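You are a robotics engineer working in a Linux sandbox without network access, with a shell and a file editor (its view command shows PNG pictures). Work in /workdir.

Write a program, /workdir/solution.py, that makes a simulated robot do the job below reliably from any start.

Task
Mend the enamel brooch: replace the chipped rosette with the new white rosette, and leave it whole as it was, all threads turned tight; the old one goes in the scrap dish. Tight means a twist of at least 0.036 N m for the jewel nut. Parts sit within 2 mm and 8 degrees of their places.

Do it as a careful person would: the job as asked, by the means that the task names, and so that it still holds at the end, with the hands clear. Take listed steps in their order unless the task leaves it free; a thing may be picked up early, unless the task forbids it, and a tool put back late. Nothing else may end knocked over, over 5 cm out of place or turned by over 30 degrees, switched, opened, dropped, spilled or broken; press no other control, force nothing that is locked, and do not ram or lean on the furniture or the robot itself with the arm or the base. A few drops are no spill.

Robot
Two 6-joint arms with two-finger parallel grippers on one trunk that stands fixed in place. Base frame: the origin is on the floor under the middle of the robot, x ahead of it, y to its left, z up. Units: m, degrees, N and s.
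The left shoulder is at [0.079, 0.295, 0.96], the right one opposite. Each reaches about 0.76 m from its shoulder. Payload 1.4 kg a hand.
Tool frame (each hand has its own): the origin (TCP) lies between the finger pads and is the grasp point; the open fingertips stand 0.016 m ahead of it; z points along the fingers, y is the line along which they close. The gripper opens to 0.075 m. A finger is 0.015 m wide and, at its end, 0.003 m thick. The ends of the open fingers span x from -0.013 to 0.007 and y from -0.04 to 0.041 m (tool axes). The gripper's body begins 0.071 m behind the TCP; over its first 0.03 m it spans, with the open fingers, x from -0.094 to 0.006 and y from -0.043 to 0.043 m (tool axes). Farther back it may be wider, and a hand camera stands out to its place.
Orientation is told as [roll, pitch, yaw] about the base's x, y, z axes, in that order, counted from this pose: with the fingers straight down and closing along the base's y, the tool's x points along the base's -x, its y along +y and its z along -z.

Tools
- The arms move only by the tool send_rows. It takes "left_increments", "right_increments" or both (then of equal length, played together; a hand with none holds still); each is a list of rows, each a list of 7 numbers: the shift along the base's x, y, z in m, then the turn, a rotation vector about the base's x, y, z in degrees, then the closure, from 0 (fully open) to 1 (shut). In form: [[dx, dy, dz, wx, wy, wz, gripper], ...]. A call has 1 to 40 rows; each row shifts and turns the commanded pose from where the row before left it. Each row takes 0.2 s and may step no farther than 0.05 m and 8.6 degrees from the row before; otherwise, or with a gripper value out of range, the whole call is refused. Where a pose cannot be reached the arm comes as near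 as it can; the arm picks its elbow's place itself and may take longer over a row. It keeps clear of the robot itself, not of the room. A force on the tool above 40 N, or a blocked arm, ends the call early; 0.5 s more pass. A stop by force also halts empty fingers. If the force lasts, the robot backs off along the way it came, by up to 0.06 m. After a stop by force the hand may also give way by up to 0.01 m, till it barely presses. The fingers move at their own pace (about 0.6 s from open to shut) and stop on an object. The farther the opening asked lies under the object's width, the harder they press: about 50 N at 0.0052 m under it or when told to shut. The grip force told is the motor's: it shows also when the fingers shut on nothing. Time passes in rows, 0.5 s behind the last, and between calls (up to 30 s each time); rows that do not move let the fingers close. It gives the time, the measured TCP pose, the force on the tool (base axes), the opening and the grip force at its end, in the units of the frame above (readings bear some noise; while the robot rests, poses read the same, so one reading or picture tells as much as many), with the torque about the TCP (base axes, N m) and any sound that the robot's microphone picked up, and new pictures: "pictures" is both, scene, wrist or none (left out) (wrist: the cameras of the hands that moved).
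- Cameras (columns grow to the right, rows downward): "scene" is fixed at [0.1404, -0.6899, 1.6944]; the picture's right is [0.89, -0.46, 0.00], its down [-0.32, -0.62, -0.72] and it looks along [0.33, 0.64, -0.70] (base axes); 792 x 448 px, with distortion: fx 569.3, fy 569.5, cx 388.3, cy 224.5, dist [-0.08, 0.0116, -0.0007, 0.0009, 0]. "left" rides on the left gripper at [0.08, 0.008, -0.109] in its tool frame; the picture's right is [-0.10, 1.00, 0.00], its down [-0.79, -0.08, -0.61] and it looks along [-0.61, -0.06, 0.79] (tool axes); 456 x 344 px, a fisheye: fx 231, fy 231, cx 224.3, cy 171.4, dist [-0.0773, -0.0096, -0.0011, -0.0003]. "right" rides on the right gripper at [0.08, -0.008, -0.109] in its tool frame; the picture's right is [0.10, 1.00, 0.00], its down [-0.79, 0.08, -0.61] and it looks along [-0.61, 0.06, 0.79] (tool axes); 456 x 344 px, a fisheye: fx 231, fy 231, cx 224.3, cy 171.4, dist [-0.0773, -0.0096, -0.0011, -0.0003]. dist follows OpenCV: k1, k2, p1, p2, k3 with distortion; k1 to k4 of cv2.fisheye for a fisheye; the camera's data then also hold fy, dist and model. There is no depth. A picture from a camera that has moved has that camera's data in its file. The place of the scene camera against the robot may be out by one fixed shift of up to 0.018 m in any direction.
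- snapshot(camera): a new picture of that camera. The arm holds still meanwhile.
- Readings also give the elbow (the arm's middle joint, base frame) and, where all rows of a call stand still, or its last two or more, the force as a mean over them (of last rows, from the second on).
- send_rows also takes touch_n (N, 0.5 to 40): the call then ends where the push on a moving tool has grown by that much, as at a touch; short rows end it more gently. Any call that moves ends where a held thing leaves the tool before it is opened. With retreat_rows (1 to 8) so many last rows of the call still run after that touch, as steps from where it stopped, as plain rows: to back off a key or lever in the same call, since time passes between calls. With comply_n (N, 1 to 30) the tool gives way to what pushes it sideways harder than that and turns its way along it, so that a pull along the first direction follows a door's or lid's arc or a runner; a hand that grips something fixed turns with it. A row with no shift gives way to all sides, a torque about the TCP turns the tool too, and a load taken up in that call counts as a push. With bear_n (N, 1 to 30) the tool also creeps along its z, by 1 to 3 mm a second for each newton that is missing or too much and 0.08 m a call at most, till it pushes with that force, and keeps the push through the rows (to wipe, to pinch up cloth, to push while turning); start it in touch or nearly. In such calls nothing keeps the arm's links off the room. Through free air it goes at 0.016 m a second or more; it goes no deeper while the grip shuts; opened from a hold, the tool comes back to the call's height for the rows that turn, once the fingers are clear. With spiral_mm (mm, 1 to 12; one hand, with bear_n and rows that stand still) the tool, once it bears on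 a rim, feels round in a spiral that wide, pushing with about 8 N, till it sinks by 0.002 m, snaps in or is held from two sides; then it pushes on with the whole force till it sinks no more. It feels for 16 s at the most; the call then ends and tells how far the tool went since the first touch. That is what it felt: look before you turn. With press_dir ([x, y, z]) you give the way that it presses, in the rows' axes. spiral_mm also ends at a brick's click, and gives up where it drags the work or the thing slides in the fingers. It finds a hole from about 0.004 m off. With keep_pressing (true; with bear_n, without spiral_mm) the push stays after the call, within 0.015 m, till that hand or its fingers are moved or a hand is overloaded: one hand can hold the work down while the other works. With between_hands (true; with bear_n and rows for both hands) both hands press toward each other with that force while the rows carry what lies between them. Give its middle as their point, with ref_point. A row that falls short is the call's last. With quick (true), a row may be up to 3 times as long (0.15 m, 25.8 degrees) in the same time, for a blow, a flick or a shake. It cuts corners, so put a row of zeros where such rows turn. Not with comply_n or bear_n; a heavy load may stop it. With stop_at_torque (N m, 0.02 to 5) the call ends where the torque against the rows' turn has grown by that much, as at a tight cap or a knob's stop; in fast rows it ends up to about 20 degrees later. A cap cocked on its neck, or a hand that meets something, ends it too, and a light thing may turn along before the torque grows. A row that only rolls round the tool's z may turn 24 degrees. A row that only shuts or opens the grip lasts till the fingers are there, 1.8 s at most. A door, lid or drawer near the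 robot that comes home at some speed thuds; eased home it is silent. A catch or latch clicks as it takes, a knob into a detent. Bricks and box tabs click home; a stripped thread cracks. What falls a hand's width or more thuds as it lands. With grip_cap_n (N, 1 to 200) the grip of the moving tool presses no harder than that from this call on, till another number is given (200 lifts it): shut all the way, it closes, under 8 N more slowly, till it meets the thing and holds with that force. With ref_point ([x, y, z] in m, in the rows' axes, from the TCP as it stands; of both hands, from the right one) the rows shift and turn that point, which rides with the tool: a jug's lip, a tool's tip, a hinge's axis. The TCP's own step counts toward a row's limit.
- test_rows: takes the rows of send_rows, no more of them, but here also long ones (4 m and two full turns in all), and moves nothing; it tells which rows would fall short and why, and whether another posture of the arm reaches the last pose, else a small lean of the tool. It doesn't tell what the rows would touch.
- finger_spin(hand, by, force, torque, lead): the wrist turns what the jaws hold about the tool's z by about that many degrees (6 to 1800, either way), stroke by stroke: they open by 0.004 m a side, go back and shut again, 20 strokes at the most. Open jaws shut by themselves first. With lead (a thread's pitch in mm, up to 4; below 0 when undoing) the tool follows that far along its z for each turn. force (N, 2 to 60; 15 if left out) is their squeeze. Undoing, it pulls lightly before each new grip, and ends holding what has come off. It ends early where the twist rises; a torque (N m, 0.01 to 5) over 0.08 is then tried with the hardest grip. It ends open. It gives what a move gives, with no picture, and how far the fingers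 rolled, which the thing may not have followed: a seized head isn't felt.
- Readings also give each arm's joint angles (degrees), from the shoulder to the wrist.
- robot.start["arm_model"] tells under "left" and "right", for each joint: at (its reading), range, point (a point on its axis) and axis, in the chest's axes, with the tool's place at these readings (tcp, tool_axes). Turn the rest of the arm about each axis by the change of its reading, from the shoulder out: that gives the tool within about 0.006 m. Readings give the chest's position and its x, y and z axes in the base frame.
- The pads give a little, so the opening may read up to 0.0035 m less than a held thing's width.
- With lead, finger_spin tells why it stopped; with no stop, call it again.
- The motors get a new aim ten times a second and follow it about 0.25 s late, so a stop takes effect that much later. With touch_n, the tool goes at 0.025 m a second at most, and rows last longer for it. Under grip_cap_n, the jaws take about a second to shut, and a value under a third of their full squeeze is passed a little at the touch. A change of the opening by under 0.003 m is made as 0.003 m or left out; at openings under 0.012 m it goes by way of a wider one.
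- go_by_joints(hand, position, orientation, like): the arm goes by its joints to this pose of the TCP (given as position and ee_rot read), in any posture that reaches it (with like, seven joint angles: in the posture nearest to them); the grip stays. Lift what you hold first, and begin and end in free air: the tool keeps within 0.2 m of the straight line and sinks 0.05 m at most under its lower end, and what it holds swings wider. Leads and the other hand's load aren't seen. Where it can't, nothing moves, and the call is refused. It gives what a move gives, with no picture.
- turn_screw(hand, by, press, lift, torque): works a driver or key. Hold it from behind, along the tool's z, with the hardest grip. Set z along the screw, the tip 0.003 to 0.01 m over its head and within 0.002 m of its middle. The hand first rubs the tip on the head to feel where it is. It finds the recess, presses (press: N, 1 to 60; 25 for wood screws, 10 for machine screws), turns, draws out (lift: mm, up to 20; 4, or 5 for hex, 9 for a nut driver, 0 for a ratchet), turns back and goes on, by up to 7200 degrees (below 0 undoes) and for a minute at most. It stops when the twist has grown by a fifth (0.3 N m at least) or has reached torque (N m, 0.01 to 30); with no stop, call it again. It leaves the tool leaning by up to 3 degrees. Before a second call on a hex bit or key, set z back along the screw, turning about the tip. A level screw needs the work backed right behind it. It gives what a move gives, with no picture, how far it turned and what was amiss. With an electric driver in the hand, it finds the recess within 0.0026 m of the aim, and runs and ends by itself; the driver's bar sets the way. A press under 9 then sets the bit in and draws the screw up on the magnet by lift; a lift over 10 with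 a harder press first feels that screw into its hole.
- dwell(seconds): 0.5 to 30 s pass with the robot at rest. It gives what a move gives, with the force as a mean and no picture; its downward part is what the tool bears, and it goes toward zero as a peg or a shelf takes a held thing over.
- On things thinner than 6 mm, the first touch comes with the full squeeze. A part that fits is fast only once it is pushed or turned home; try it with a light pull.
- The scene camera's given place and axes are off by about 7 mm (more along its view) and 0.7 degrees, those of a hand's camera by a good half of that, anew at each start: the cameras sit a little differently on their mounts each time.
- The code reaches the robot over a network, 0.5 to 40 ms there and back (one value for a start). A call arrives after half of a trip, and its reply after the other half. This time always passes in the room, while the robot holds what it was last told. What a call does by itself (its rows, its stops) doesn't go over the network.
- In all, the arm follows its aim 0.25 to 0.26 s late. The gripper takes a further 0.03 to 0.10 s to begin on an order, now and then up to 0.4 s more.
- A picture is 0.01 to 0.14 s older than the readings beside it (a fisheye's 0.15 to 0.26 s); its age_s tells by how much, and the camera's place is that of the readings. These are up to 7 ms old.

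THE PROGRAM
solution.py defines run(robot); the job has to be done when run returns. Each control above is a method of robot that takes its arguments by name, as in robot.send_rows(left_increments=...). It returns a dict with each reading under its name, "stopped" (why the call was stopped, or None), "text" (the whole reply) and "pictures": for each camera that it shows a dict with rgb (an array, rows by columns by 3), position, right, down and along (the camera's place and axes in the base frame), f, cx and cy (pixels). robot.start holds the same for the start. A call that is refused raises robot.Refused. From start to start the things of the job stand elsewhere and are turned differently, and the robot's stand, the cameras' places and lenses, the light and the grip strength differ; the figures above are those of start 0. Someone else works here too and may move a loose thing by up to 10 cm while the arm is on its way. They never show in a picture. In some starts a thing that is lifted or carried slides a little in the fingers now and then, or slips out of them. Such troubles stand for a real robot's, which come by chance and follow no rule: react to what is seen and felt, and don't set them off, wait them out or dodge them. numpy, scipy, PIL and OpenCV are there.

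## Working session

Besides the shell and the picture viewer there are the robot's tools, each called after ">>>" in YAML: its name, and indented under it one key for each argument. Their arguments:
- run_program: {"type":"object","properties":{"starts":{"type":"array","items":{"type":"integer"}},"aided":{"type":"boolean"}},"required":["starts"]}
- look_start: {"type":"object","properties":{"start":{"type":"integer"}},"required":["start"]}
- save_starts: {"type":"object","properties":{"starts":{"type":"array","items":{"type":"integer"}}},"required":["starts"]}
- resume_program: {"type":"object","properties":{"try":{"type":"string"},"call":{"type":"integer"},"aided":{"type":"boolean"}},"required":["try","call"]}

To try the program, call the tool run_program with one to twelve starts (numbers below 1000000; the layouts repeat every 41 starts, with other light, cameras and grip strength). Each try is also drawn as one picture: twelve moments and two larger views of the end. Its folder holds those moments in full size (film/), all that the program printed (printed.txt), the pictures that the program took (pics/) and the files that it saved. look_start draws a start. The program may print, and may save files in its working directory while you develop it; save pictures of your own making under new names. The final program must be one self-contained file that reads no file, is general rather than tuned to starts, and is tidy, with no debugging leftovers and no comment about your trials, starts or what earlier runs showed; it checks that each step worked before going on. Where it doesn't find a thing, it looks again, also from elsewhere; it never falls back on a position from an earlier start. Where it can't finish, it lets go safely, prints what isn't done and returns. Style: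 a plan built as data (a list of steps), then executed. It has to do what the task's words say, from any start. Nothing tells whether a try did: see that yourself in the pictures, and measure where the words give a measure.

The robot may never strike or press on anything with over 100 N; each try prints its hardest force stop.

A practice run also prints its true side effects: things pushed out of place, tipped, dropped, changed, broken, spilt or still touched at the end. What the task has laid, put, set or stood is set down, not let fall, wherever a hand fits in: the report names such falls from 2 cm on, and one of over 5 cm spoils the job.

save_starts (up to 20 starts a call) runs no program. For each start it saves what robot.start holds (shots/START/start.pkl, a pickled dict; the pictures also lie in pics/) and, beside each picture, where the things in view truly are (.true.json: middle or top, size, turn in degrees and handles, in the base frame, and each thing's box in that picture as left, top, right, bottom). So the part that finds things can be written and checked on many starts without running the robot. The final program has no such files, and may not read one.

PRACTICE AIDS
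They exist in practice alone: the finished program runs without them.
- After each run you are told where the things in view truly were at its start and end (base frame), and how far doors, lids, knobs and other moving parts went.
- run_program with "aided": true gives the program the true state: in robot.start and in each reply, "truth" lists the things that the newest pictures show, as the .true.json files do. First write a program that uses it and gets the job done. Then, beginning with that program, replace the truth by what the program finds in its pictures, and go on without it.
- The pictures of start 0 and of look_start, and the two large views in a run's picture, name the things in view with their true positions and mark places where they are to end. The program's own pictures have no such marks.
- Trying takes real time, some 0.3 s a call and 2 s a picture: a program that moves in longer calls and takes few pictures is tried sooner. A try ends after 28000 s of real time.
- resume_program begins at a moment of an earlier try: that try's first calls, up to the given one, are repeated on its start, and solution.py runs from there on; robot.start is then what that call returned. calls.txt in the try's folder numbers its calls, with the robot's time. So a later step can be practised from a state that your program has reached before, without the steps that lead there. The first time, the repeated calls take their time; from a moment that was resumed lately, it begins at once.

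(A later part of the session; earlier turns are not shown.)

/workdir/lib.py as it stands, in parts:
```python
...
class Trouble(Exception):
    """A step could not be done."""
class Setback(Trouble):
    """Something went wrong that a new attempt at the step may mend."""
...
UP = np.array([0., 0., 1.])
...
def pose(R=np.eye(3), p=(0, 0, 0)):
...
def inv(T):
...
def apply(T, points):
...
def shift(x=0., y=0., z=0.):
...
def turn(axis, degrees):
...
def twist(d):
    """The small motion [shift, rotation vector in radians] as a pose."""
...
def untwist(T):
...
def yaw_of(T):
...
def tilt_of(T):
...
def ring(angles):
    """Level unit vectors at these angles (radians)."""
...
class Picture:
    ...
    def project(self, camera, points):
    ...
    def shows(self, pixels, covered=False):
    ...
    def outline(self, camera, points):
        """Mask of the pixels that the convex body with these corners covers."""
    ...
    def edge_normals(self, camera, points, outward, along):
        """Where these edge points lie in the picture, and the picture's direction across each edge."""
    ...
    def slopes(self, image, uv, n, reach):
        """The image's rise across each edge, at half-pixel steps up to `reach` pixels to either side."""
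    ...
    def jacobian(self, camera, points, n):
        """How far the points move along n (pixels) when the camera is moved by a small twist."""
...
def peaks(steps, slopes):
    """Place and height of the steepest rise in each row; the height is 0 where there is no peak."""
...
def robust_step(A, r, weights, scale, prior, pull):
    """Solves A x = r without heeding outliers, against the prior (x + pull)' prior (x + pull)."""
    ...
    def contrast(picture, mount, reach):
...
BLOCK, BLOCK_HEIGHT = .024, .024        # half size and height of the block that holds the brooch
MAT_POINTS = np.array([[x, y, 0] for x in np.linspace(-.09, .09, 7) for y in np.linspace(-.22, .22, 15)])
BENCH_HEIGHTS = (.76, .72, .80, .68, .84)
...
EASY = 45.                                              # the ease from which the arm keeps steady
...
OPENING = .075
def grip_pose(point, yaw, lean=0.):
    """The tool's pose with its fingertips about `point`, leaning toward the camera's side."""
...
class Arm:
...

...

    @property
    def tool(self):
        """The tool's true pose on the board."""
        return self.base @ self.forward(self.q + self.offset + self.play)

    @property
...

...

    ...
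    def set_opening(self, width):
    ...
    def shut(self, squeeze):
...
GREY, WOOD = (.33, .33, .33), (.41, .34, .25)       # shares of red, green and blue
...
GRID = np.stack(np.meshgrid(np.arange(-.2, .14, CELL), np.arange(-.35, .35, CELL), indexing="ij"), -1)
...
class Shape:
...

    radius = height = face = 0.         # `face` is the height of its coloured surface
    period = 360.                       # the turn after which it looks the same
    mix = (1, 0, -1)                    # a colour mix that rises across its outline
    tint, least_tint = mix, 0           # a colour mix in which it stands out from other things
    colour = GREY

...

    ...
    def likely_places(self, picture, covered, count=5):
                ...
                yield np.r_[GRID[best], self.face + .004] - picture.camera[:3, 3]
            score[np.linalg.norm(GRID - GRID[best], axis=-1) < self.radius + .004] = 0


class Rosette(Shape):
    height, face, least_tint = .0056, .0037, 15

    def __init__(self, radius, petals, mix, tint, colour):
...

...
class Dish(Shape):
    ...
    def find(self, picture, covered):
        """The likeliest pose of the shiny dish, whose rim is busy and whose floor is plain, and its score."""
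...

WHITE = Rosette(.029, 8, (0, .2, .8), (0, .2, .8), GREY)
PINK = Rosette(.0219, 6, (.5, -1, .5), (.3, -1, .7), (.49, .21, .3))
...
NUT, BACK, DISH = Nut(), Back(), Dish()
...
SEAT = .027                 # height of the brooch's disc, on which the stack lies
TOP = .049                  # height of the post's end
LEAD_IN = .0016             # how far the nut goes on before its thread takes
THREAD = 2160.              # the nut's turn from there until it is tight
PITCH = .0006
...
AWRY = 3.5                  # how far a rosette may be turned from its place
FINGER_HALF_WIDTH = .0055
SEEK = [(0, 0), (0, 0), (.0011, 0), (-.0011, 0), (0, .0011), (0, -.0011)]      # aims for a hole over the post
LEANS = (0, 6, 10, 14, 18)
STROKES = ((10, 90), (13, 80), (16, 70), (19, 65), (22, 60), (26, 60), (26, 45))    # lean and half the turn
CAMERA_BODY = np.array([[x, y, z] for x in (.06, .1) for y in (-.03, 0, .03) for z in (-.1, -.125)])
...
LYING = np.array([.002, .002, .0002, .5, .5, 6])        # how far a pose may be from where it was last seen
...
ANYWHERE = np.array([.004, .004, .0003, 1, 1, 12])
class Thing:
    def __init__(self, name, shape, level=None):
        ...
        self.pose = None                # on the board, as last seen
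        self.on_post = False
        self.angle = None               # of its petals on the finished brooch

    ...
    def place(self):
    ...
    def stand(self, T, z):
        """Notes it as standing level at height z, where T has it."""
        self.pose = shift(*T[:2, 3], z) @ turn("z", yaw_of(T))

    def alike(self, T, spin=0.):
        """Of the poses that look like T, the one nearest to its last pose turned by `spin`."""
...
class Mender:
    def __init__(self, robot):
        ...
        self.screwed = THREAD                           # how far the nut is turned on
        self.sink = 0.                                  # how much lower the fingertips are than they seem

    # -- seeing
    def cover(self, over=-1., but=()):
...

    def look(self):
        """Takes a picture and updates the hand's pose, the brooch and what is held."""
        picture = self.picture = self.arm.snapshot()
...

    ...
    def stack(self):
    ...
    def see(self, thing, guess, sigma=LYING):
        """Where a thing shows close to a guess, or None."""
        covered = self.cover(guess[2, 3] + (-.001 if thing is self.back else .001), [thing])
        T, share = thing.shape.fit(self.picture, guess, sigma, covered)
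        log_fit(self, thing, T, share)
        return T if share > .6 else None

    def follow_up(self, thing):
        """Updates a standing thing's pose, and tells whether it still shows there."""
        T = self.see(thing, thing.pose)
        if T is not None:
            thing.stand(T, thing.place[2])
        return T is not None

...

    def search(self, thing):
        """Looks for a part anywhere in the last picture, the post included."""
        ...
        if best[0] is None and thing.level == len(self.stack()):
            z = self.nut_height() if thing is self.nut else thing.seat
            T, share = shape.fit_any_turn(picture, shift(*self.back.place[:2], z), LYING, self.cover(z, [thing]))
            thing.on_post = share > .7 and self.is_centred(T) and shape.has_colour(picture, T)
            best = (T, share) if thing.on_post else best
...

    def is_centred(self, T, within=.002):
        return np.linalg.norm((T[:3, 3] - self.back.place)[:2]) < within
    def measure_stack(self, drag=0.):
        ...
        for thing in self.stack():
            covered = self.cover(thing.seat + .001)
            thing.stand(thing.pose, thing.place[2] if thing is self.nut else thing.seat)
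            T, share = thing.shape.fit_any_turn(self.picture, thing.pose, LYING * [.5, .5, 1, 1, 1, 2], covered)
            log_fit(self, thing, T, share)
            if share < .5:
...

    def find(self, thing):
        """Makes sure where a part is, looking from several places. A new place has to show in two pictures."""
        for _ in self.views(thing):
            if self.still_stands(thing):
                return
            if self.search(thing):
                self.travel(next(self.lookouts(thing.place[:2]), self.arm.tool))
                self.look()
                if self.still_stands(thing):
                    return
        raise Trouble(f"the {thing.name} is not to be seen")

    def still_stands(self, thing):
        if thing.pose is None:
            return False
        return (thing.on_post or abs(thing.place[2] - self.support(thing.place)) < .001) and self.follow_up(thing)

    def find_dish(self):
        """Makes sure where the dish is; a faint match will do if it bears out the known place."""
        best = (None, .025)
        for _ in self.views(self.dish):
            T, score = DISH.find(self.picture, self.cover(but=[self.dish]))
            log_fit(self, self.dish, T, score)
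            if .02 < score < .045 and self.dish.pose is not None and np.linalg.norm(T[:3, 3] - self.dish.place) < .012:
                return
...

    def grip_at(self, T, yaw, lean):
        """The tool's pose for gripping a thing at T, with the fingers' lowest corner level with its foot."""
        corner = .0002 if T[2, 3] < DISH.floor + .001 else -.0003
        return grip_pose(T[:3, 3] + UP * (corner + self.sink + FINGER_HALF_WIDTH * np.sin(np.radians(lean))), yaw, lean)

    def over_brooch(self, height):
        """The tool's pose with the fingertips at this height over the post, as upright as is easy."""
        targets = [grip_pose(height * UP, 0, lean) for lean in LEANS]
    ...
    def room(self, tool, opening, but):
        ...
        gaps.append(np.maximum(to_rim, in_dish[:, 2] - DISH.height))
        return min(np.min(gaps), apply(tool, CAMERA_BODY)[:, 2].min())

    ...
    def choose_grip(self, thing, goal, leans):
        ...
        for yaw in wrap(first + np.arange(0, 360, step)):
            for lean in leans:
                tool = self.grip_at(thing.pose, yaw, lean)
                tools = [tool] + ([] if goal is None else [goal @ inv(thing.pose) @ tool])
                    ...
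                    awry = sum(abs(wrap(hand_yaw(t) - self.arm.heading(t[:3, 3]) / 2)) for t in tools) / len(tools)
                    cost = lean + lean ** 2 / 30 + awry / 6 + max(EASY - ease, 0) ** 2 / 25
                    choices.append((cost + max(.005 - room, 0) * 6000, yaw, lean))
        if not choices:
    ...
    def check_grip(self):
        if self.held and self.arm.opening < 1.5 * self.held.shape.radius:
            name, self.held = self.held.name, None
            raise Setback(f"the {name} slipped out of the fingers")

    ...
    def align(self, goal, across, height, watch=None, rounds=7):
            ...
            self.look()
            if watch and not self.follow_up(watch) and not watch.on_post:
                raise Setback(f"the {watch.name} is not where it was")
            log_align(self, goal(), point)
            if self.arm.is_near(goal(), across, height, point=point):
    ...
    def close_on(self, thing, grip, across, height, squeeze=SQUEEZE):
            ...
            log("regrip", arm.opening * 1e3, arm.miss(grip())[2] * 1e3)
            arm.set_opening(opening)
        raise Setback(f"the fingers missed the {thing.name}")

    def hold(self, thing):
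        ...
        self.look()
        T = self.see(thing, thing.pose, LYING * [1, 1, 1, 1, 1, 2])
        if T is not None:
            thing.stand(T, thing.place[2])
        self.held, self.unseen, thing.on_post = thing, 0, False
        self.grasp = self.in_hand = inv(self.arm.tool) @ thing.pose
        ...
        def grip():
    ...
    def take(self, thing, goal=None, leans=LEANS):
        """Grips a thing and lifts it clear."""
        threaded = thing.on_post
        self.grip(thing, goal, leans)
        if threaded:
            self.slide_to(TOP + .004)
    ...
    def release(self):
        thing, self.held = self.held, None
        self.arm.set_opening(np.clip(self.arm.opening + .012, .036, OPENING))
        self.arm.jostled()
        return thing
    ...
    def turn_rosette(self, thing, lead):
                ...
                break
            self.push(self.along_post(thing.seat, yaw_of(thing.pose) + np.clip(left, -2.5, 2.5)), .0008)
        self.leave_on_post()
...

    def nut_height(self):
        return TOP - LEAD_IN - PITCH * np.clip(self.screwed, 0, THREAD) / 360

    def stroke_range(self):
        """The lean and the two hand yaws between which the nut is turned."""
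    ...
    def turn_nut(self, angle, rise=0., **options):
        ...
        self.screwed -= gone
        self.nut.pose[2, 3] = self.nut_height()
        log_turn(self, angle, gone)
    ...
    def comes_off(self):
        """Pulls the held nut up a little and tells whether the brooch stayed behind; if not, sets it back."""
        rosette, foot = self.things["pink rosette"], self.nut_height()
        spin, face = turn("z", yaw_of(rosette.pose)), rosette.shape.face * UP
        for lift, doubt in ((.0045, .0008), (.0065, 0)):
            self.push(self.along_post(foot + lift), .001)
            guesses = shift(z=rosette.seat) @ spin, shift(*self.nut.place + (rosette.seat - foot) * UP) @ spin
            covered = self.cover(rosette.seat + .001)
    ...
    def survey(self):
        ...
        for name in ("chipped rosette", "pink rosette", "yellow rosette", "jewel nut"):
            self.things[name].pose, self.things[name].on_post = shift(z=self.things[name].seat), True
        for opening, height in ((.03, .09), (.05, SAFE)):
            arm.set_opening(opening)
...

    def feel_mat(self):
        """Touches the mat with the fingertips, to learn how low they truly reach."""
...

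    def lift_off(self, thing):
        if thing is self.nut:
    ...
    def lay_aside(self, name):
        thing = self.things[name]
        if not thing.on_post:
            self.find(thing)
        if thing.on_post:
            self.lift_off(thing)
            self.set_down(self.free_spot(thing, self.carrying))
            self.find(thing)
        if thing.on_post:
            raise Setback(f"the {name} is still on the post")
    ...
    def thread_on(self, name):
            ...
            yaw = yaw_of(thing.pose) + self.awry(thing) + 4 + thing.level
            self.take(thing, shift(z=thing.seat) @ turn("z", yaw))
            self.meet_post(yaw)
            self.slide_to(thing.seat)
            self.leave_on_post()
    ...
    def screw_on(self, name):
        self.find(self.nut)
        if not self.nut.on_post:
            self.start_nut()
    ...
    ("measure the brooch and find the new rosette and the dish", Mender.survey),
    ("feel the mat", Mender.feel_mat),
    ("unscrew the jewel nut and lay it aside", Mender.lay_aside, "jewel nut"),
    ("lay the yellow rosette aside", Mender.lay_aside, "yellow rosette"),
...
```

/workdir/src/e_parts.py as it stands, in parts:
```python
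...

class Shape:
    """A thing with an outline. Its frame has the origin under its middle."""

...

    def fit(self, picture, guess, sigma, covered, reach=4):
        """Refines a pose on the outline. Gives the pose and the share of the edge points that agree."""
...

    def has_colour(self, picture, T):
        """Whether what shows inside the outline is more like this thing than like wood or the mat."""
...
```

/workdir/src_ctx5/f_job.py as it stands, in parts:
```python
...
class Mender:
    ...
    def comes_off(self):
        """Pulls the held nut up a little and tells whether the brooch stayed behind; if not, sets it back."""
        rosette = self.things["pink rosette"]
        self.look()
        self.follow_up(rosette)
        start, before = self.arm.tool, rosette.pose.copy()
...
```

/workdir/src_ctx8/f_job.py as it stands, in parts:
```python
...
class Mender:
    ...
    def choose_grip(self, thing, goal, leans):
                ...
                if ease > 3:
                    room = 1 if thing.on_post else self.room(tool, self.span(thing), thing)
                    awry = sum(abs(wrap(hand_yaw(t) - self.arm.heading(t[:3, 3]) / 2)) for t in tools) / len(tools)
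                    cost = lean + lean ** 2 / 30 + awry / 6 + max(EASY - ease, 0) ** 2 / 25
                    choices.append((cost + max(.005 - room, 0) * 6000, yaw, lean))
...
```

```bash
cd /workdir && python3 - <<'E'
s=open('src/e_parts.py').read()
a=s.index('    def fit(self, picture'); b=s.index('    def has_colour')
s=s[:a]+'''    def misfit(self, picture, covered, T, swell, reach):
        """For the outline's points that show: their motion per twist of the pose, their miss and their contrast."""
        camera = inv(T) @ picture.camera
        points, rising, along = self.edges(camera[:3, 3])
        uv, n = picture.edge_normals(camera, points, rising, along)
        seen = picture.shows(uv, covered)
        image = picture.rgb @ np.array(self.mix, np.float32)
        r, rise = peaks(*picture.slopes(image, uv + swell * n, n, reach))
        return np.c_[-picture.jacobian(camera, points, n), np.ones(len(r))], r, rise, seen

    def fit(self, views, guess, sigma, reach=4):
        """Refines a pose on the outline in some pictures, each given with its covered pixels.

        Returns the pose and the share of the edge points that agree with it.
        """
        T, swell = guess, 0.
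        prior = np.diag(1 / np.r_[sigma[:3], np.radians(sigma[3:]), .4] ** 2) * .5 ** 2
        for reach, scale in ((reach, reach / 2), (3, 1), (2, .6), (2, .4), (1.5, .3)):
            A, r, rise, seen = map(np.concatenate, zip(*[self.misfit(*view, T, swell, reach) for view in views]))
            if seen.sum() < 8:
                return guess, 0.
            good = seen & (rise > 10)
            weights = good * rise ** 2 / (rise ** 2 + 20 ** 2)
            x, _ = robust_step(A, r, weights, scale, prior, np.r_[untwist(inv(guess) @ T), swell])
            T, swell = T @ twist(x[:6]), swell + x[6]
        agree = good & (np.abs(r - A @ x) < .8) & (abs(swell) < 1.2)
        return T, agree.sum() / max(seen.sum(), .4 * len(seen))

    def fit_any_turn(self, views, guess, sigma):
        turns = np.array([0, .25, -.25, .5]) * self.period if self.period < 360 else [0]
        return best_of(self.fit(views, guess @ turn("z", angle), sigma, 5) for angle in turns)

'''+s[b:]
s=s.replace('''class Shape:
''','''def best_of(fits):
    """The pose with the highest score, with that score."""
    return max(fits, key=lambda found: found[1], default=(None, 0.))


class Shape:
''')
open('src/e_parts.py','w').write(s)
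E
./build.sh; cat > t25.py <<'E'
from t24 import *
FREE=np.array([.006,.006,.012,12,12,12])
BL=np.array([[x*BLOCK,y*BLOCK,z] for x in(-1,1) for y in(-1,1) for z in (0,BLOCK_HEIGHT)])
def view(m,t,z):
    c=m.cover(z+.001,[t,m.dish])
    if z<BLOCK_HEIGHT-.004: c=c|m.picture.outline(m.picture.camera,BL)
    return m.picture,c
ims=[]
for i,c in enumerate(D):
    if c['truth'] is None or 'nut' in c['name'] or c['truth'][2]>90: continue
    print(i,c['name'],np.round(c['truth'][0]*1e3),c['truth'][1:])
    M=[setup(c,v)[0] for v in c['views']]
    for m in M:
        for n,(p,y,tl) in c['all'].items():
            if n.startswith('chipped') and c['name']=='new rosette': m.things['chipped rosette'].pose=shift(*p-[0,0,.003])
    for k,m in enumerate(M):
        P=m.picture; t=m.things[c['name']]; sh=t.shape; t0=time.time(); fits=[]
        rays=list(sh.likely_places(P,m.cover(but=[t,m.dish]),3))+[np.array([0,0,.035])-P.camera[:3,3]]
        for ray in rays:
            for g in sh.likely_poses(P,ray,view(m,t,.03)[1]):
                f=sh.fit([view(m,t,g[2,3])],g,FREE*[1,1,.5,1,1,1])
                if sh.has_colour(P,f[0]): fits.append(f)
        T,s=best_of(fits); dt=time.time()-t0
        if T is None: print('     none'); continue
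        V=[view(M[j],M[j].things[c['name']],T[2,3]) for j in {k,0,2,3}]
        T2,s2=T,0
        for reach in (9,4): T2,s2=sh.fit(V,T2,FREE,reach)
        print('    ',(apply(T,[0,0,.0028])-c['truth'][0])*1e3,round(tilt_of(T)),round(s,2),'| joint',(apply(T2,[0,0,.0028])-c['truth'][0])*1e3,round(tilt_of(T2)),round(s2,2),'%.1fs'%dt)
        if i in (2,8,13,25,31):
            u=P.project(P.camera,c['truth'][0]).round().astype(int)
            im=cv2.copyMakeBorder(c['views'][k]['data']['rgb'],80,80,80,80,0)[u[1]+20:u[1]+140,u[0]+20:u[0]+140,::-1]
            ims.append(cv2.resize(im,(240,240),interpolation=cv2.INTER_CUBIC))
while len(ims)%4: ims.append(0*ims[0])
cv2.imwrite('my/v.png',np.vstack([np.hstack(ims[r:r+4]) for r in range(0,len(ims),4)]))
E
python3 t25.py
```

```text
2 pink rosette [ 34. -22.  19.] (-95.0, 54)
     none
     none
     none
     none
3 chipped rosette [-66.  27.   3.] (-88.0, 0)
     [-1.3 -0.   3. ] 2 0.93 | joint [ 0.  -0.2  0. ] 1 0.93 0.6s
     [-0.5 -0.2  1.7] 3 0.96 | joint [ 0.  -0.3  0. ] 1 0.93 0.6s
     [-0.3 -0.8  1.6] 0 0.96 | joint [ 0.  -0.2  0. ] 1 0.93 0.7s
     [ 150.6 -217.4    8.1] 36 0.69 | joint [ 146.6 -216.9   10.9] 37 0.45 0.7s
4 new rosette [-16. -67.   3.] (-81.0, 0)
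     [-0.1 -0.2  0.3] 1 1.0 | joint [ 0.  -0.2  0.1] 1 1.0 0.6s
     [-0.2 -0.1  0.7] 2 1.0 | joint [ 0.  -0.2  0.2] 1 1.0 0.6s
     [-0.4 -0.1  0.9] 1 1.0 | joint [ 0.  -0.2  0.1] 1 1.0 0.6s
     [-0.2  0.2  0.5] 1 1.0 | joint [ 0.  -0.2  0.1] 1 1.0 0.6s
8 chipped rosette [ 56. -15.   3.] (-89.0, 0)
     [ 76.5 148.4   7.5] 5 0.46 | joint [ 72.6 145.4  10.7] 8 0.42 0.7s
     [-2.2 -0.3  3.6] 2 0.86 | joint [-0.3 -0.6  0.5] 1 0.88 0.8s
     [-2.5 -1.3  3.8] 1 0.9 | joint [-0.2 -0.6  0.3] 1 0.88 0.6s
     [ 64.1 121.9  25.6] 16 0.47 | joint [ 60.1 117.5  28.9] 11 0.4 0.6s
9 new rosette [-23. -65.   3.] (-57.0, 0)
     [-0.2  0.3  0.2] 1 1.0 | joint [-0.2  0.3  0.3] 1 1.0 0.7s
     [-0.1 -0.1 -0. ] 1 1.0 | joint [-0.2  0.3  0.4] 1 1.0 0.7s
     [-0.2  0.3  0.6] 1 1.0 | joint [-0.2  0.3  0.3] 1 1.0 0.6s
     [0.  0.1 0. ] 1 1.0 | joint [-0.2  0.3  0.3] 1 1.0 0.6s
12 pink rosette [-43.  13.  18.] (-70.0, 55)
     [ 0.2 -0.7 -2.4] 56 1.0 | joint [-0.7 -0.3  0.1] 55 1.0 0.3s
     [-1.6 -0.2  3.9] 56 1.0 | joint [-0.7 -0.3  0.1] 55 1.0 0.3s
     [-1.4 -1.   2. ] 56 1.0 | joint [-0.7 -0.4  0.1] 55 1.0 0.3s
     [ 0.2 -1.2 -1.7] 54 1.0 | joint [-0.7 -0.4  0.1] 55 1.0 0.4s
13 chipped rosette [-11. -31.  24.] (-85.0, 50)
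     [-0.5  0.3  0.8] 48 0.79 | joint [-0.1  0.1 -0. ] 47 0.66 0.6s
     none
     [-0.6 -0.1  1.6] 49 0.85 | joint [-0.1  0.1 -0. ] 47 0.66 0.8s
     [ -38.5 -180.5  -11. ] 14 0.39 | joint [ -37.  -200.4  -12.6] 35 0.42 0.6s
14 new rosette [52.  3. 11.] (-83.0, 18)
     [ 2.4 -0.7 -2.8] 18 1.0 | joint [ 0.2 -0.1  0.1] 18 1.0 0.6s
     [-1.5  0.2  2.6] 18 1.0 | joint [ 0.2 -0.1  0.1] 18 1.0 0.7s
     [-2.5 -1.1  4. ] 17 1.0 | joint [ 0.2 -0.1  0.1] 18 1.0 0.8s
     [-0.1 -0.7  3.1] 13 0.97 | joint [ 0.2 -0.1  0.1] 18 1.0 0.7s
17 pink rosette [ -2. -57.   3.] (-87.0, 0)
     [ 2.1  0.7 -3.8] 2 1.0 | joint [ 0.6  0.4 -0.4] 1 0.99 0.4s
     [ 1.3  0.1 -2.4] 2 1.0 | joint [ 0.5  0.4 -0.3] 0 1.0 0.4s
     [ 1.4  0.8 -2.3] 1 1.0 | joint [ 0.6  0.4 -0.4] 1 0.99 0.5s
     [0.  0.8 0.6] 1 1.0 | joint [ 0.6  0.4 -0.4] 1 0.98 0.4s
19 new rosette [-11. -54.   8.] (-63.0, 6)
     [ 0.7  0.5 -0.8] 5 0.99 | joint [ 0.5  0.6 -0.6] 6 1.0 0.6s
     [-0.5  0.7  1.8] 6 1.0 | joint [ 0.5  0.6 -0.6] 6 1.0 0.6s
     [-0.9 -0.1  2.6] 5 1.0 | joint [ 0.5  0.6 -0.6] 6 1.0 0.6s
     [ 1.   0.4 -1.4] 6 1.0 | joint [ 0.5  0.6 -0.6] 6 1.0 0.6s
21 yellow rosette [ 1.  0. 41.] (-80.0, 0)
     [-9.6  2.6 11. ] 31 0.42 | joint [-0.6 -0.4 -0.5] 1 0.99 0.4s
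     [-10.2   2.8  10.8] 31 0.44 | joint [-0.6 -0.4 -0.5] 1 0.99 0.4s
     [-3.5 -1.5  4.7] 71 0.91 | joint [-0.6 -0.4 -0.6] 1 0.98 0.6s
     [-2.5  1.5  2.6] 5 0.96 | joint [-0.6 -0.4 -0.5] 1 0.98 0.5s
23 yellow rosette [-24. -49.   3.] (-86.0, 0)
     [ 0.4 -0.2 -1.3] 2 1.0 | joint [ 0.5 -0.1 -1. ] 1 1.0 0.5s
     [ 0.4 -0.3 -0.6] 2 0.98 | joint [ 0.4 -0.2 -0.9] 2 1.0 0.6s
     [-0.7 -0.1  1.5] 2 1.0 | joint [ 0.5 -0.1 -1. ] 1 1.0 0.6s
     none
25 chipped rosette [10. 46. 15.] (-127.0, 27)
     [ -26.1 -155.7   34.5] 24 0.27 | joint [ -25.5 -160.8   33.3] 51 0.17 0.6s
     [  64.  -182.    -6.5] 1 0.54 | joint [  75.6 -179.9  -13.4] 18 0.35 0.5s
     [ -26.6 -170.6   14.5] 11 0.19 | joint [ -23.2 -173.5    5.4] 15 0.18 0.6s
     [  84.9 -250.4  -10.4] 18 0.49 | joint [  84.4 -252.5  -15. ] 33 0.47 0.6s
26 new rosette [ -7. -60.   6.] (11.0, 8)
     [ 0.4 -0.1  1.2] 8 1.0 | joint [ 0.9 -0.8 -0.2] 7 1.0 0.7s
     [-0.2  0.   1.9] 7 1.0 | joint [ 0.9 -0.8 -0.2] 7 1.0 0.6s
     [ 0.5 -0.8  0.5] 8 1.0 | joint [ 0.9 -0.8 -0.2] 7 1.0 0.6s
     [-0.4  1.1  2.3] 7 1.0 | joint [ 0.9 -0.8 -0.2] 7 1.0 0.6s
30 pink rosette [27. -1. 34.] (-87.0, 2)
     [ 4.1 -0.6 -6.7] 1 1.0 | joint [ 0.2  0.7 -0.1] 3 0.96 0.3s
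     [ 12.4  -2.9 -21.4] 5 1.0 | joint [0.1 0.5 0.3] 3 1.0 0.2s
     [ 13.8   5.8 -20.1] 4 1.0 | joint [ 0.2  0.7 -0.1] 3 0.96 0.3s
     [  55.4 -204.2   29.3] 52 0.31 | joint [  61.9 -194.9   22.8] 47 0.15 0.2s
31 chipped rosette [-53. -11.  17.] (-90.0, 32)
     [160.  134.   16.6] 15 0.52 | joint [185.1 135.6   0.4] 16 0.45 0.5s
     [170.3 138.2   1.2] 45 0.71 | joint [183.5 139.3 -13.9] 46 0.0 0.6s
     [148.9 105.   20.5] 48 0.72 | joint [154.3 112.3  15.3] 45 0.0 0.5s
     [4.9 3.4 5. ] 48 0.61 | joint [6.4 2.9 3.3] 52 0.0 0.7s
```

View /workdir/my/v.png

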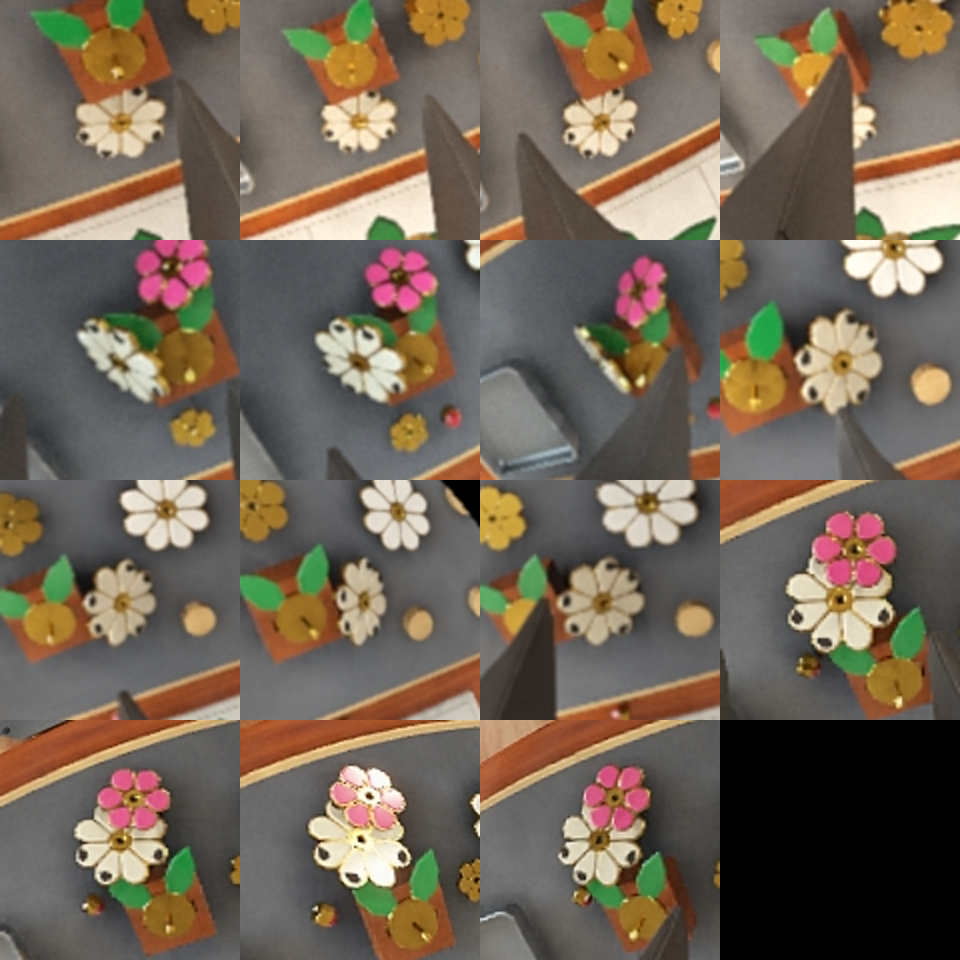

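```bash
cd /workdir && diff -rq src src_ctx8; grep -n "def " src/e_parts.py
```

```text
Files src/e_parts.py and src_ctx8/e_parts.py differ
8:def top_view(picture, image, z, covered):
14:def mean_over(region, top, seen):
21:def patch(half):
25:def best_of(fits):
39:    def edges(self, eye):
43:    def corners(self):
47:    def misfit(self, picture, covered, T, swell, reach):
57:    def fit(self, views, guess, sigma, reach=4):
75:    def fit_any_turn(self, views, guess, sigma):
79:    def has_colour(self, picture, T):
88:    def likely_places(self, picture, covered, count=5):
104:    def __init__(self, radius, petals, mix, tint, colour):
109:    def edges(self, eye):
115:    def likely_poses(self, picture, ray, covered, count=8, tries=12000):
139:    def edges(self, eye):
153:    def edges(self, eye):
160:    def corners(self):
168:    def corners(self):
172:    def find(self, picture, covered):
```

```bash
cd /workdir && python3 - <<'E'
def sub(s,a,b,n=1):
    assert s.count(a)==n,(a,s.count(a))
    return s.replace(a,b)
def between(s,a,b,new):
    i=s.index(a); j=s.index(b,i); return s[:i]+new+s[j:]

s=open('src/c_board.py').read()
s=sub(s,"MAT_POINTS =","BLOCK_CORNERS = np.array(list(product((-BLOCK, BLOCK), (-BLOCK, BLOCK), (0, BLOCK_HEIGHT))))\nMAT_POINTS =")
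open('src/c_board.py','w').write(s)

s=open('src/e_parts.py').read()
s=sub(s,"WHITE = Rosette(.029, 8, (0, .2, .8), (0, .2, .8), GREY)","WHITE = Rosette(.029, 8, (0, .2, .8), (0, .2, .8), (.35, .335, .315))")
s=sub(s,'''            score[np.linalg.norm(GRID - GRID[best], axis=-1) < self.radius + .004] = 0
''','''            score[np.linalg.norm(GRID - GRID[best], axis=-1) < self.radius + .004] = 0

    def likely_poses(self, picture, covered, ray):
        """Tilted poses near a ray from the camera that are worth a fit."""
        return []
''')
s=sub(s,"def likely_poses(self, picture, ray, covered, count=8, tries=12000):\n        \"\"\"Of many poses at any tilt near a ray from the camera, those whose outline stands out best.\"\"\"",
 "def likely_poses(self, picture, covered, ray, count=8, tries=12000):\n        \"\"\"Of many poses at any tilt near the ray, those whose outline stands out best.\"\"\"")
s=sub(s,"    period = 360.                       # the turn after which it looks the same\n","    period = 360.                       # the turn after which it looks the same\n    sway = 1.                           # how far a fit may tilt it from a guess\n")
s=sub(s,"height, face, least_tint = .0056, .0037, 15","height, face, least_tint, sway = .0056, .0037, 15, 12.")
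s=sub(s,'''    def has_colour(''','''    def fit_freely(self, views, guess, reach=4):
        return self.fit(views, guess, np.array([.006, .006, .008, self.sway, self.sway, 12]), reach)

    def has_colour(''')
open('src/e_parts.py','w').write(s)

s=open('src/f_job.py').read()
s=sub(s,"FINGER_HALF_WIDTH = .0055\n","FINGER_HALF_WIDTH = .0055\nFINGER_REACH = .0018        # how far the fingers reach beyond their outline in the pictures\n")
s=sub(s,"LEANS = (0, 6, 10, 14, 18)\n","LEANS, ASKEW_LEANS = (0, 6, 10, 14, 18), range(-25, 26, 5)\n")
s=sub(s,"        self.sink = 0.                                  # how much lower the fingertips are than they seem\n","")
s=sub(s,'''        self.on_post = False
        self.angle = None ''','''        self.lost = True                # not known to be at that pose
        self.askew = False              # leaning or lying on other things
        self.on_post = False
        self.angle = None ''')
s=sub(s,'''        self.pose = shift(*T[:2, 3], z) @ turn("z", yaw_of(T))

''','''        self.pose, self.lost, self.askew = shift(*T[:2, 3], z) @ turn("z", yaw_of(T)), False, False

    def update(self, T):
        """Notes a small move; what stands level stays level at its height."""
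        if self.askew:
            self.pose = T
        else:
            self.stand(T, self.place[2])

''')
s=sub(s,'''    def look(self):
''','''    def view(self, thing, z):
        """The last picture, with the pixels in which a thing at height z would be covered."""
        covered = self.cover(z + (-.001 if thing is self.back else .001), [thing, self.dish])
        if z < BLOCK_HEIGHT - .004:
            covered |= self.picture.outline(self.picture.camera, BLOCK_CORNERS)
        return self.picture, covered

    def look(self):
''')
s=sub(s,'''        covered = self.cover(guess[2, 3] + (-.001 if thing is self.back else .001), [thing])
        T, share = thing.shape.fit(self.picture, guess, sigma, covered)
''','''        T, share = thing.shape.fit([self.view(thing, guess[2, 3])], guess, sigma)
''')
s=sub(s,'''    def follow_up(self, thing):
        """Updates a standing thing's pose, and tells whether it still shows there."""
        T = self.see(thing, thing.pose)
        if T is not None:
            thing.stand(T, thing.place[2])
''','''    def follow_up(self, thing, sigma=LYING):
        """Updates a lying thing's pose, and tells whether it still shows there."""
        T = self.see(thing, thing.pose, sigma)
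        if T is not None:
            thing.update(T)
''')
s=between(s,"    def search(self, thing):","    def is_centred(",'''    def search(self, thing, refuted):
        """The likeliest pose of a part anywhere in the last picture, the post included, or None."""
        def best(fits):
            return best_of((T, share) for T, share in fits if share > .55 and shape.has_colour(picture, T)
                           and all(np.linalg.norm(T[:3, 3] - place) > .015 for place in refuted))

        picture, shape, eye = self.picture, thing.shape, self.picture.camera[:3, 3]
        rays = list(shape.likely_places(picture, self.cover(but=[thing, self.dish])))
        guesses = [shift(*(eye + ray * (z + shape.face - eye[2]) / ray[2])[:2], z)
                   for ray in rays for z in {self.support(eye + ray), 0}]
        if thing.level == len(self.stack()):
            guesses.append(shift(*self.back.place[:2], self.seat_of(thing)))
            rays.append(guesses[-1][:3, 3] + .004 * UP - eye)
        fits = [shape.fit_any_turn([self.view(thing, guess[2, 3])], guess, ANYWHERE) for guess in guesses]
        if best(fits)[1] < .85:
            guesses = [guess for ray in rays for guess in shape.likely_poses(*self.view(thing, SEAT), ray)]
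            fits += [shape.fit_freely([self.view(thing, guess[2, 3])], guess) for guess in guesses]
        log_fit(self, thing, *best(fits))
        return best(fits)[0]

    def confirm(self, thing, guess):
        """Looks at a likely pose from two more places. If all pictures agree, notes how the part lies there."""
        shape, views = thing.shape, [self.view(thing, guess[2, 3])]
        ray = guess[:3, 3] - self.picture.camera[:3, 3]
        for side in (-.06, .06):
            self.travel(next(self.lookouts(guess[:2, 3] + (0, side)), self.arm.tool))
            self.look()
            views.append(self.view(thing, guess[2, 3]))
        rough = [shape.fit_freely(views, shift(*ray * rise / ray[2]) @ guess, 8) for rise in (0, -.012, .012, .024)]
        T, share = shape.fit_freely(views, best_of(rough)[0])
        log_fit(self, thing, T, share)
        if share < .62 or tilt_of(T) > 70:
            return False
        T, on_post = thing.alike(T), thing.level == len(self.stack()) and self.is_centred(T)
        z = self.seat_of(thing) if on_post else self.support(T[:3, 3])
        thing.stand(T, z)
        if abs(T[2, 3] - z) > .003 or shape.radius * np.sin(np.radians(tilt_of(T))) > .002:
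            thing.pose, thing.askew = T, True
        thing.on_post = on_post and not thing.askew
        return True

    def seat_of(self, thing):
        """The height of a part's foot when it is on the post."""
        if thing is self.nut:
            return TOP - LEAD_IN - PITCH * np.clip(self.screwed, 0, THREAD) / 360
        return SEAT + thing.level * WHITE.height

''')
s=sub(s,'''    @property
    def seat(self):
        return SEAT + self.level * WHITE.height

''','')
s=sub(s,'''            covered = self.cover(thing.seat + .001)
            thing.stand(thing.pose, thing.place[2] if thing is self.nut else thing.seat)
            T, share = thing.shape.fit_any_turn(self.picture, thing.pose, LYING * [.5, .5, 1, 1, 1, 2], covered)
''','''            thing.stand(thing.pose, self.seat_of(thing))
            views = [self.view(thing, thing.place[2])]
            T, share = thing.shape.fit_any_turn(views, thing.pose, LYING * [.5, .5, 1, 1, 1, 2])
''')
s=between(s,"    def find(self, thing):","    def find_dish(",'''    def find(self, thing):
        """Makes sure where a part is, looking from several places."""
        refuted = []
        for _ in self.views(thing):
            if not thing.lost and self.follow_up(thing):
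                return
            thing.on_post, was_on_post = False, thing.on_post
            guess = self.search(thing, refuted)
            if guess is not None:
                if self.confirm(thing, guess):
                    return
                refuted = [guess[:3, 3]] + refuted[:1]
            thing.on_post = was_on_post
        raise Trouble(f"the {thing.name} is not to be seen")

    def find_flat(self, thing):
        """Finds a part; one that lies askew is taken up and laid flat on the mat."""
        self.find(thing)
        if thing.askew:
            self.take(thing, shift(*thing.place[:2]) @ turn("z", yaw_of(thing.pose)))
            self.set_down(self.free_spot(thing, self.carrying))
            self.find(thing)

''')
s=between(s,"    def grip_at(self, T, yaw, lean):","    def over_brooch(",'''    def grip_at(self, T, yaw, lean):
        """The tool's pose for gripping a thing at T, with the fingers' lowest corner level with its foot."""
        corner = -.001 if tilt_of(T) > .1 else .0002 if T[2, 3] < DISH.floor + .001 else -.0003
        height = corner + FINGER_REACH + FINGER_HALF_WIDTH * abs(np.sin(np.radians(lean)))
        return T @ grip_pose(height * UP, yaw - yaw_of(T), lean)

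''')
s=sub(s,"        return min(np.min(gaps), apply(tool, CAMERA_BODY)[:, 2].min())","        return min(np.min(gaps), points[:, 2].min() + .003)")
s=sub(s,"            for lean in leans:\n                tool = self.grip_at(thing.pose, yaw, lean)","            for lean in ASKEW_LEANS if thing.askew else leans:\n                tool = self.grip_at(thing.pose, yaw, lean)")
s=sub(s,'''                    cost = lean + lean ** 2 / 30 + awry / 6 + max(EASY - ease, 0) ** 2 / 25
''','''                    steep, roll = max(abs(lean), 180 - tilt_of(tool)), np.degrees(np.arcsin(abs(tool[2, 1])))
                    cost = steep + steep ** 2 / 30 + 2 * roll + awry / 6 + max(EASY - ease, 0) ** 2 / 25
''')
s=sub(s,'''            name, self.held = self.held.name, None
            raise Setback(f"the {name} slipped out of the fingers")''','''            thing, self.held = self.held, None
            thing.lost = True
            raise Setback(f"the {thing.name} slipped out of the fingers")''')
s=sub(s,'''not watch.on_post:
                raise''','''not watch.on_post:
                watch.lost = True
                raise''')
s=sub(s,'''            arm.set_opening(opening)
        raise Setback(f"the fingers missed''','''            arm.set_opening(opening)
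        thing.lost = not thing.on_post
        raise Setback(f"the fingers missed''')
s=sub(s,'''        T = self.see(thing, thing.pose, LYING * [1, 1, 1, 1, 1, 2])
        if T is not None:
            thing.stand(T, thing.place[2])
''','''        self.follow_up(thing, LYING * [1, 1, 1, 1, 1, 2])
''')
s=sub(s,'''        threaded = thing.on_post
        self.grip(thing, goal, leans)
        if threaded:''','''        self.grip(thing, goal, leans)
        if self.is_centred(thing.pose, .003):''')
s=sub(s,"self.push(self.along_post(thing.seat, yaw_of","self.push(self.along_post(self.seat_of(thing), yaw_of")
s=sub(s,'''        z = self.nut_height() if thing is self.nut else thing.seat
        thing.pose, thing.on_post = shift(*self.back.place[:2], z) @ turn("z", yaw_of(thing.pose)), True
''','''        thing.stand(shift(*self.back.place) @ turn("z", yaw_of(thing.pose)), self.seat_of(thing))
        thing.on_post = True
''')
s=sub(s,'''    def nut_height(self):
        return TOP - LEAD_IN - PITCH * np.clip(self.screwed, 0, THREAD) / 360

''','')
s=sub(s,"self.nut.pose[2, 3] = self.nut_height()","self.nut.pose[2, 3] = self.seat_of(self.nut)")
s=sub(s,'''        rosette, foot = self.things["pink rosette"], self.nut_height()
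''','''        rosette = self.things["pink rosette"]
        seat, foot = self.seat_of(rosette), self.seat_of(self.nut)
''')
s=between(s,"            guesses = shift(z=rosette.seat)","            sight = ",'''            guesses = shift(z=seat) @ spin, shift(*self.nut.place + (seat - foot) * UP) @ spin
            views, eye = [self.view(rosette, seat)], self.picture.camera[:3, 3]
            T, share = best_of(rosette.shape.fit_any_turn(views, guess, ANYWHERE) for guess in guesses)
''')
s=sub(s,'''            self.things[name].pose, self.things[name].on_post = shift(z=self.things[name].seat), True
''','''            self.things[name].stand(np.eye(4), self.seat_of(self.things[name]))
            self.things[name].on_post = True
''')
s=between(s,"    def feel_mat(self):","    def lift_off(","")
s=sub(s,'    ("feel the mat", Mender.feel_mat),\n','')
s=sub(s,'''        if not thing.on_post:
            self.find(thing)
        if thing.on_post:
            self.lift_off(thing)
            self.set_down(self.free_spot(thing, self.carrying))
            self.find(thing)
''','''        if not thing.on_post:
            self.find_flat(thing)
        if thing.on_post:
            self.lift_off(thing)
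            self.set_down(self.free_spot(thing, self.carrying))
            self.find_flat(thing)
''')
s=sub(s,'''        self.find(thing)
        if not thing.on_post:
            yaw =''','''        self.find_flat(thing)
        if not thing.on_post:
            yaw =''')
s=sub(s,"self.take(thing, shift(z=thing.seat) @ turn","self.take(thing, shift(z=self.seat_of(thing)) @ turn")
s=sub(s,"self.slide_to(thing.seat)","self.slide_to(self.seat_of(thing))")
s=sub(s,'''        if not thing.on_post:
            raise Setback(f"the {name} does not sit''','''        if not thing.on_post:
            thing.lost = True
            raise Setback(f"the {name} does not sit''')
s=sub(s,'''        self.find(self.nut)
        if not self.nut.on_post:''','''        self.find_flat(self.nut)
        if not self.nut.on_post:''')
open('src/f_job.py','w').write(s)
E
grep -n "\.seat\b\|nut_height\|sink" src/*.py; ./build.sh && python3 -m pyflakes lib.py 2>&1 | head
```

```text
python3.13: No module named pyflakes
```

```bash
cd /workdir && python3 - <<'E'
def sub(s,a,b,n=1):
    assert s.count(a)==n,(a,s.count(a))
    return s.replace(a,b)
s=open('src/f_job.py').read()
s=sub(s,"        return min(np.min(gaps), points[:, 2].min() + .003)","        return min(np.min(gaps), apply(tool, CAMERA_BODY)[:, 2].min())")
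s=sub(s,'''                    room = 1 if thing.on_post else self.room(tool, self.span(thing), thing)
''','''                    room = 1 if thing.on_post else self.room(tool, self.span(thing), thing)
                    room = min(room, apply(tool, hand_points(self.span(thing)))[:, 2].min() + .003)
''')
s=sub(s,'''            if guess is not None:
                if self.confirm(thing, guess):
                    return
                refuted = [guess[:3, 3]] + refuted[:1]
            thing.on_post = was_on_post
''','''            if guess is not None and self.confirm(thing, guess):
                return
            thing.on_post, refuted = was_on_post, [] if guess is None else [guess[:3, 3], *refuted[:1]]
''')
open('src/f_job.py','w').write(s)
E
cat > ex/e5.py <<'E'

# experiment: the hand lets go of carried rosettes at odd places, to practise the recovery
_travel, _state = Mender.travel, {}
def _drop_travel(m, target):
    a = m.arm
    rng = _state.setdefault('rng', np.random.default_rng(int(a.robot.start['pictures']['left']['rgb'].sum())))
    t = m.held
    if t and t.shape is WHITE and not t.askew and _state.setdefault(t.name, 0) < (2 if t.name.startswith('new') else 1):
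        _state[t.name] += 1
        r = rng.uniform(.008, .05); xy = r * ring(rng.uniform(0, 6.28))[:2]
        if t.name.startswith('new') and _state[t.name] == 1 and rng.random() < .5: xy = t.place[:2] + rng.uniform(.012, .022) * ring(rng.uniform(0, 6.28))[:2]; z = .03
        else: z = .06
        m.rise()
        _travel(m, m.carrying(shift(*xy, z) @ turn('z', yaw_of(a.tool @ m.in_hand))))
        a.set_opening(OPENING); m.robot.dwell(seconds=1.); a.shut(SQUEEZE) if z > .05 else a.set_opening(.07)
        m.held = None; t.lost = True
        log('EXP drop', t.name, xy * 1e3)
        raise Setback('test drop')
    _travel(m, target)
Mender.travel = _drop_travel
def _short(m):
    for name in ('jewel nut', 'yellow rosette', 'pink rosette'): pass
LAST = 6
E
./build.sh ex/e5.py
```

```text
(no output)
```

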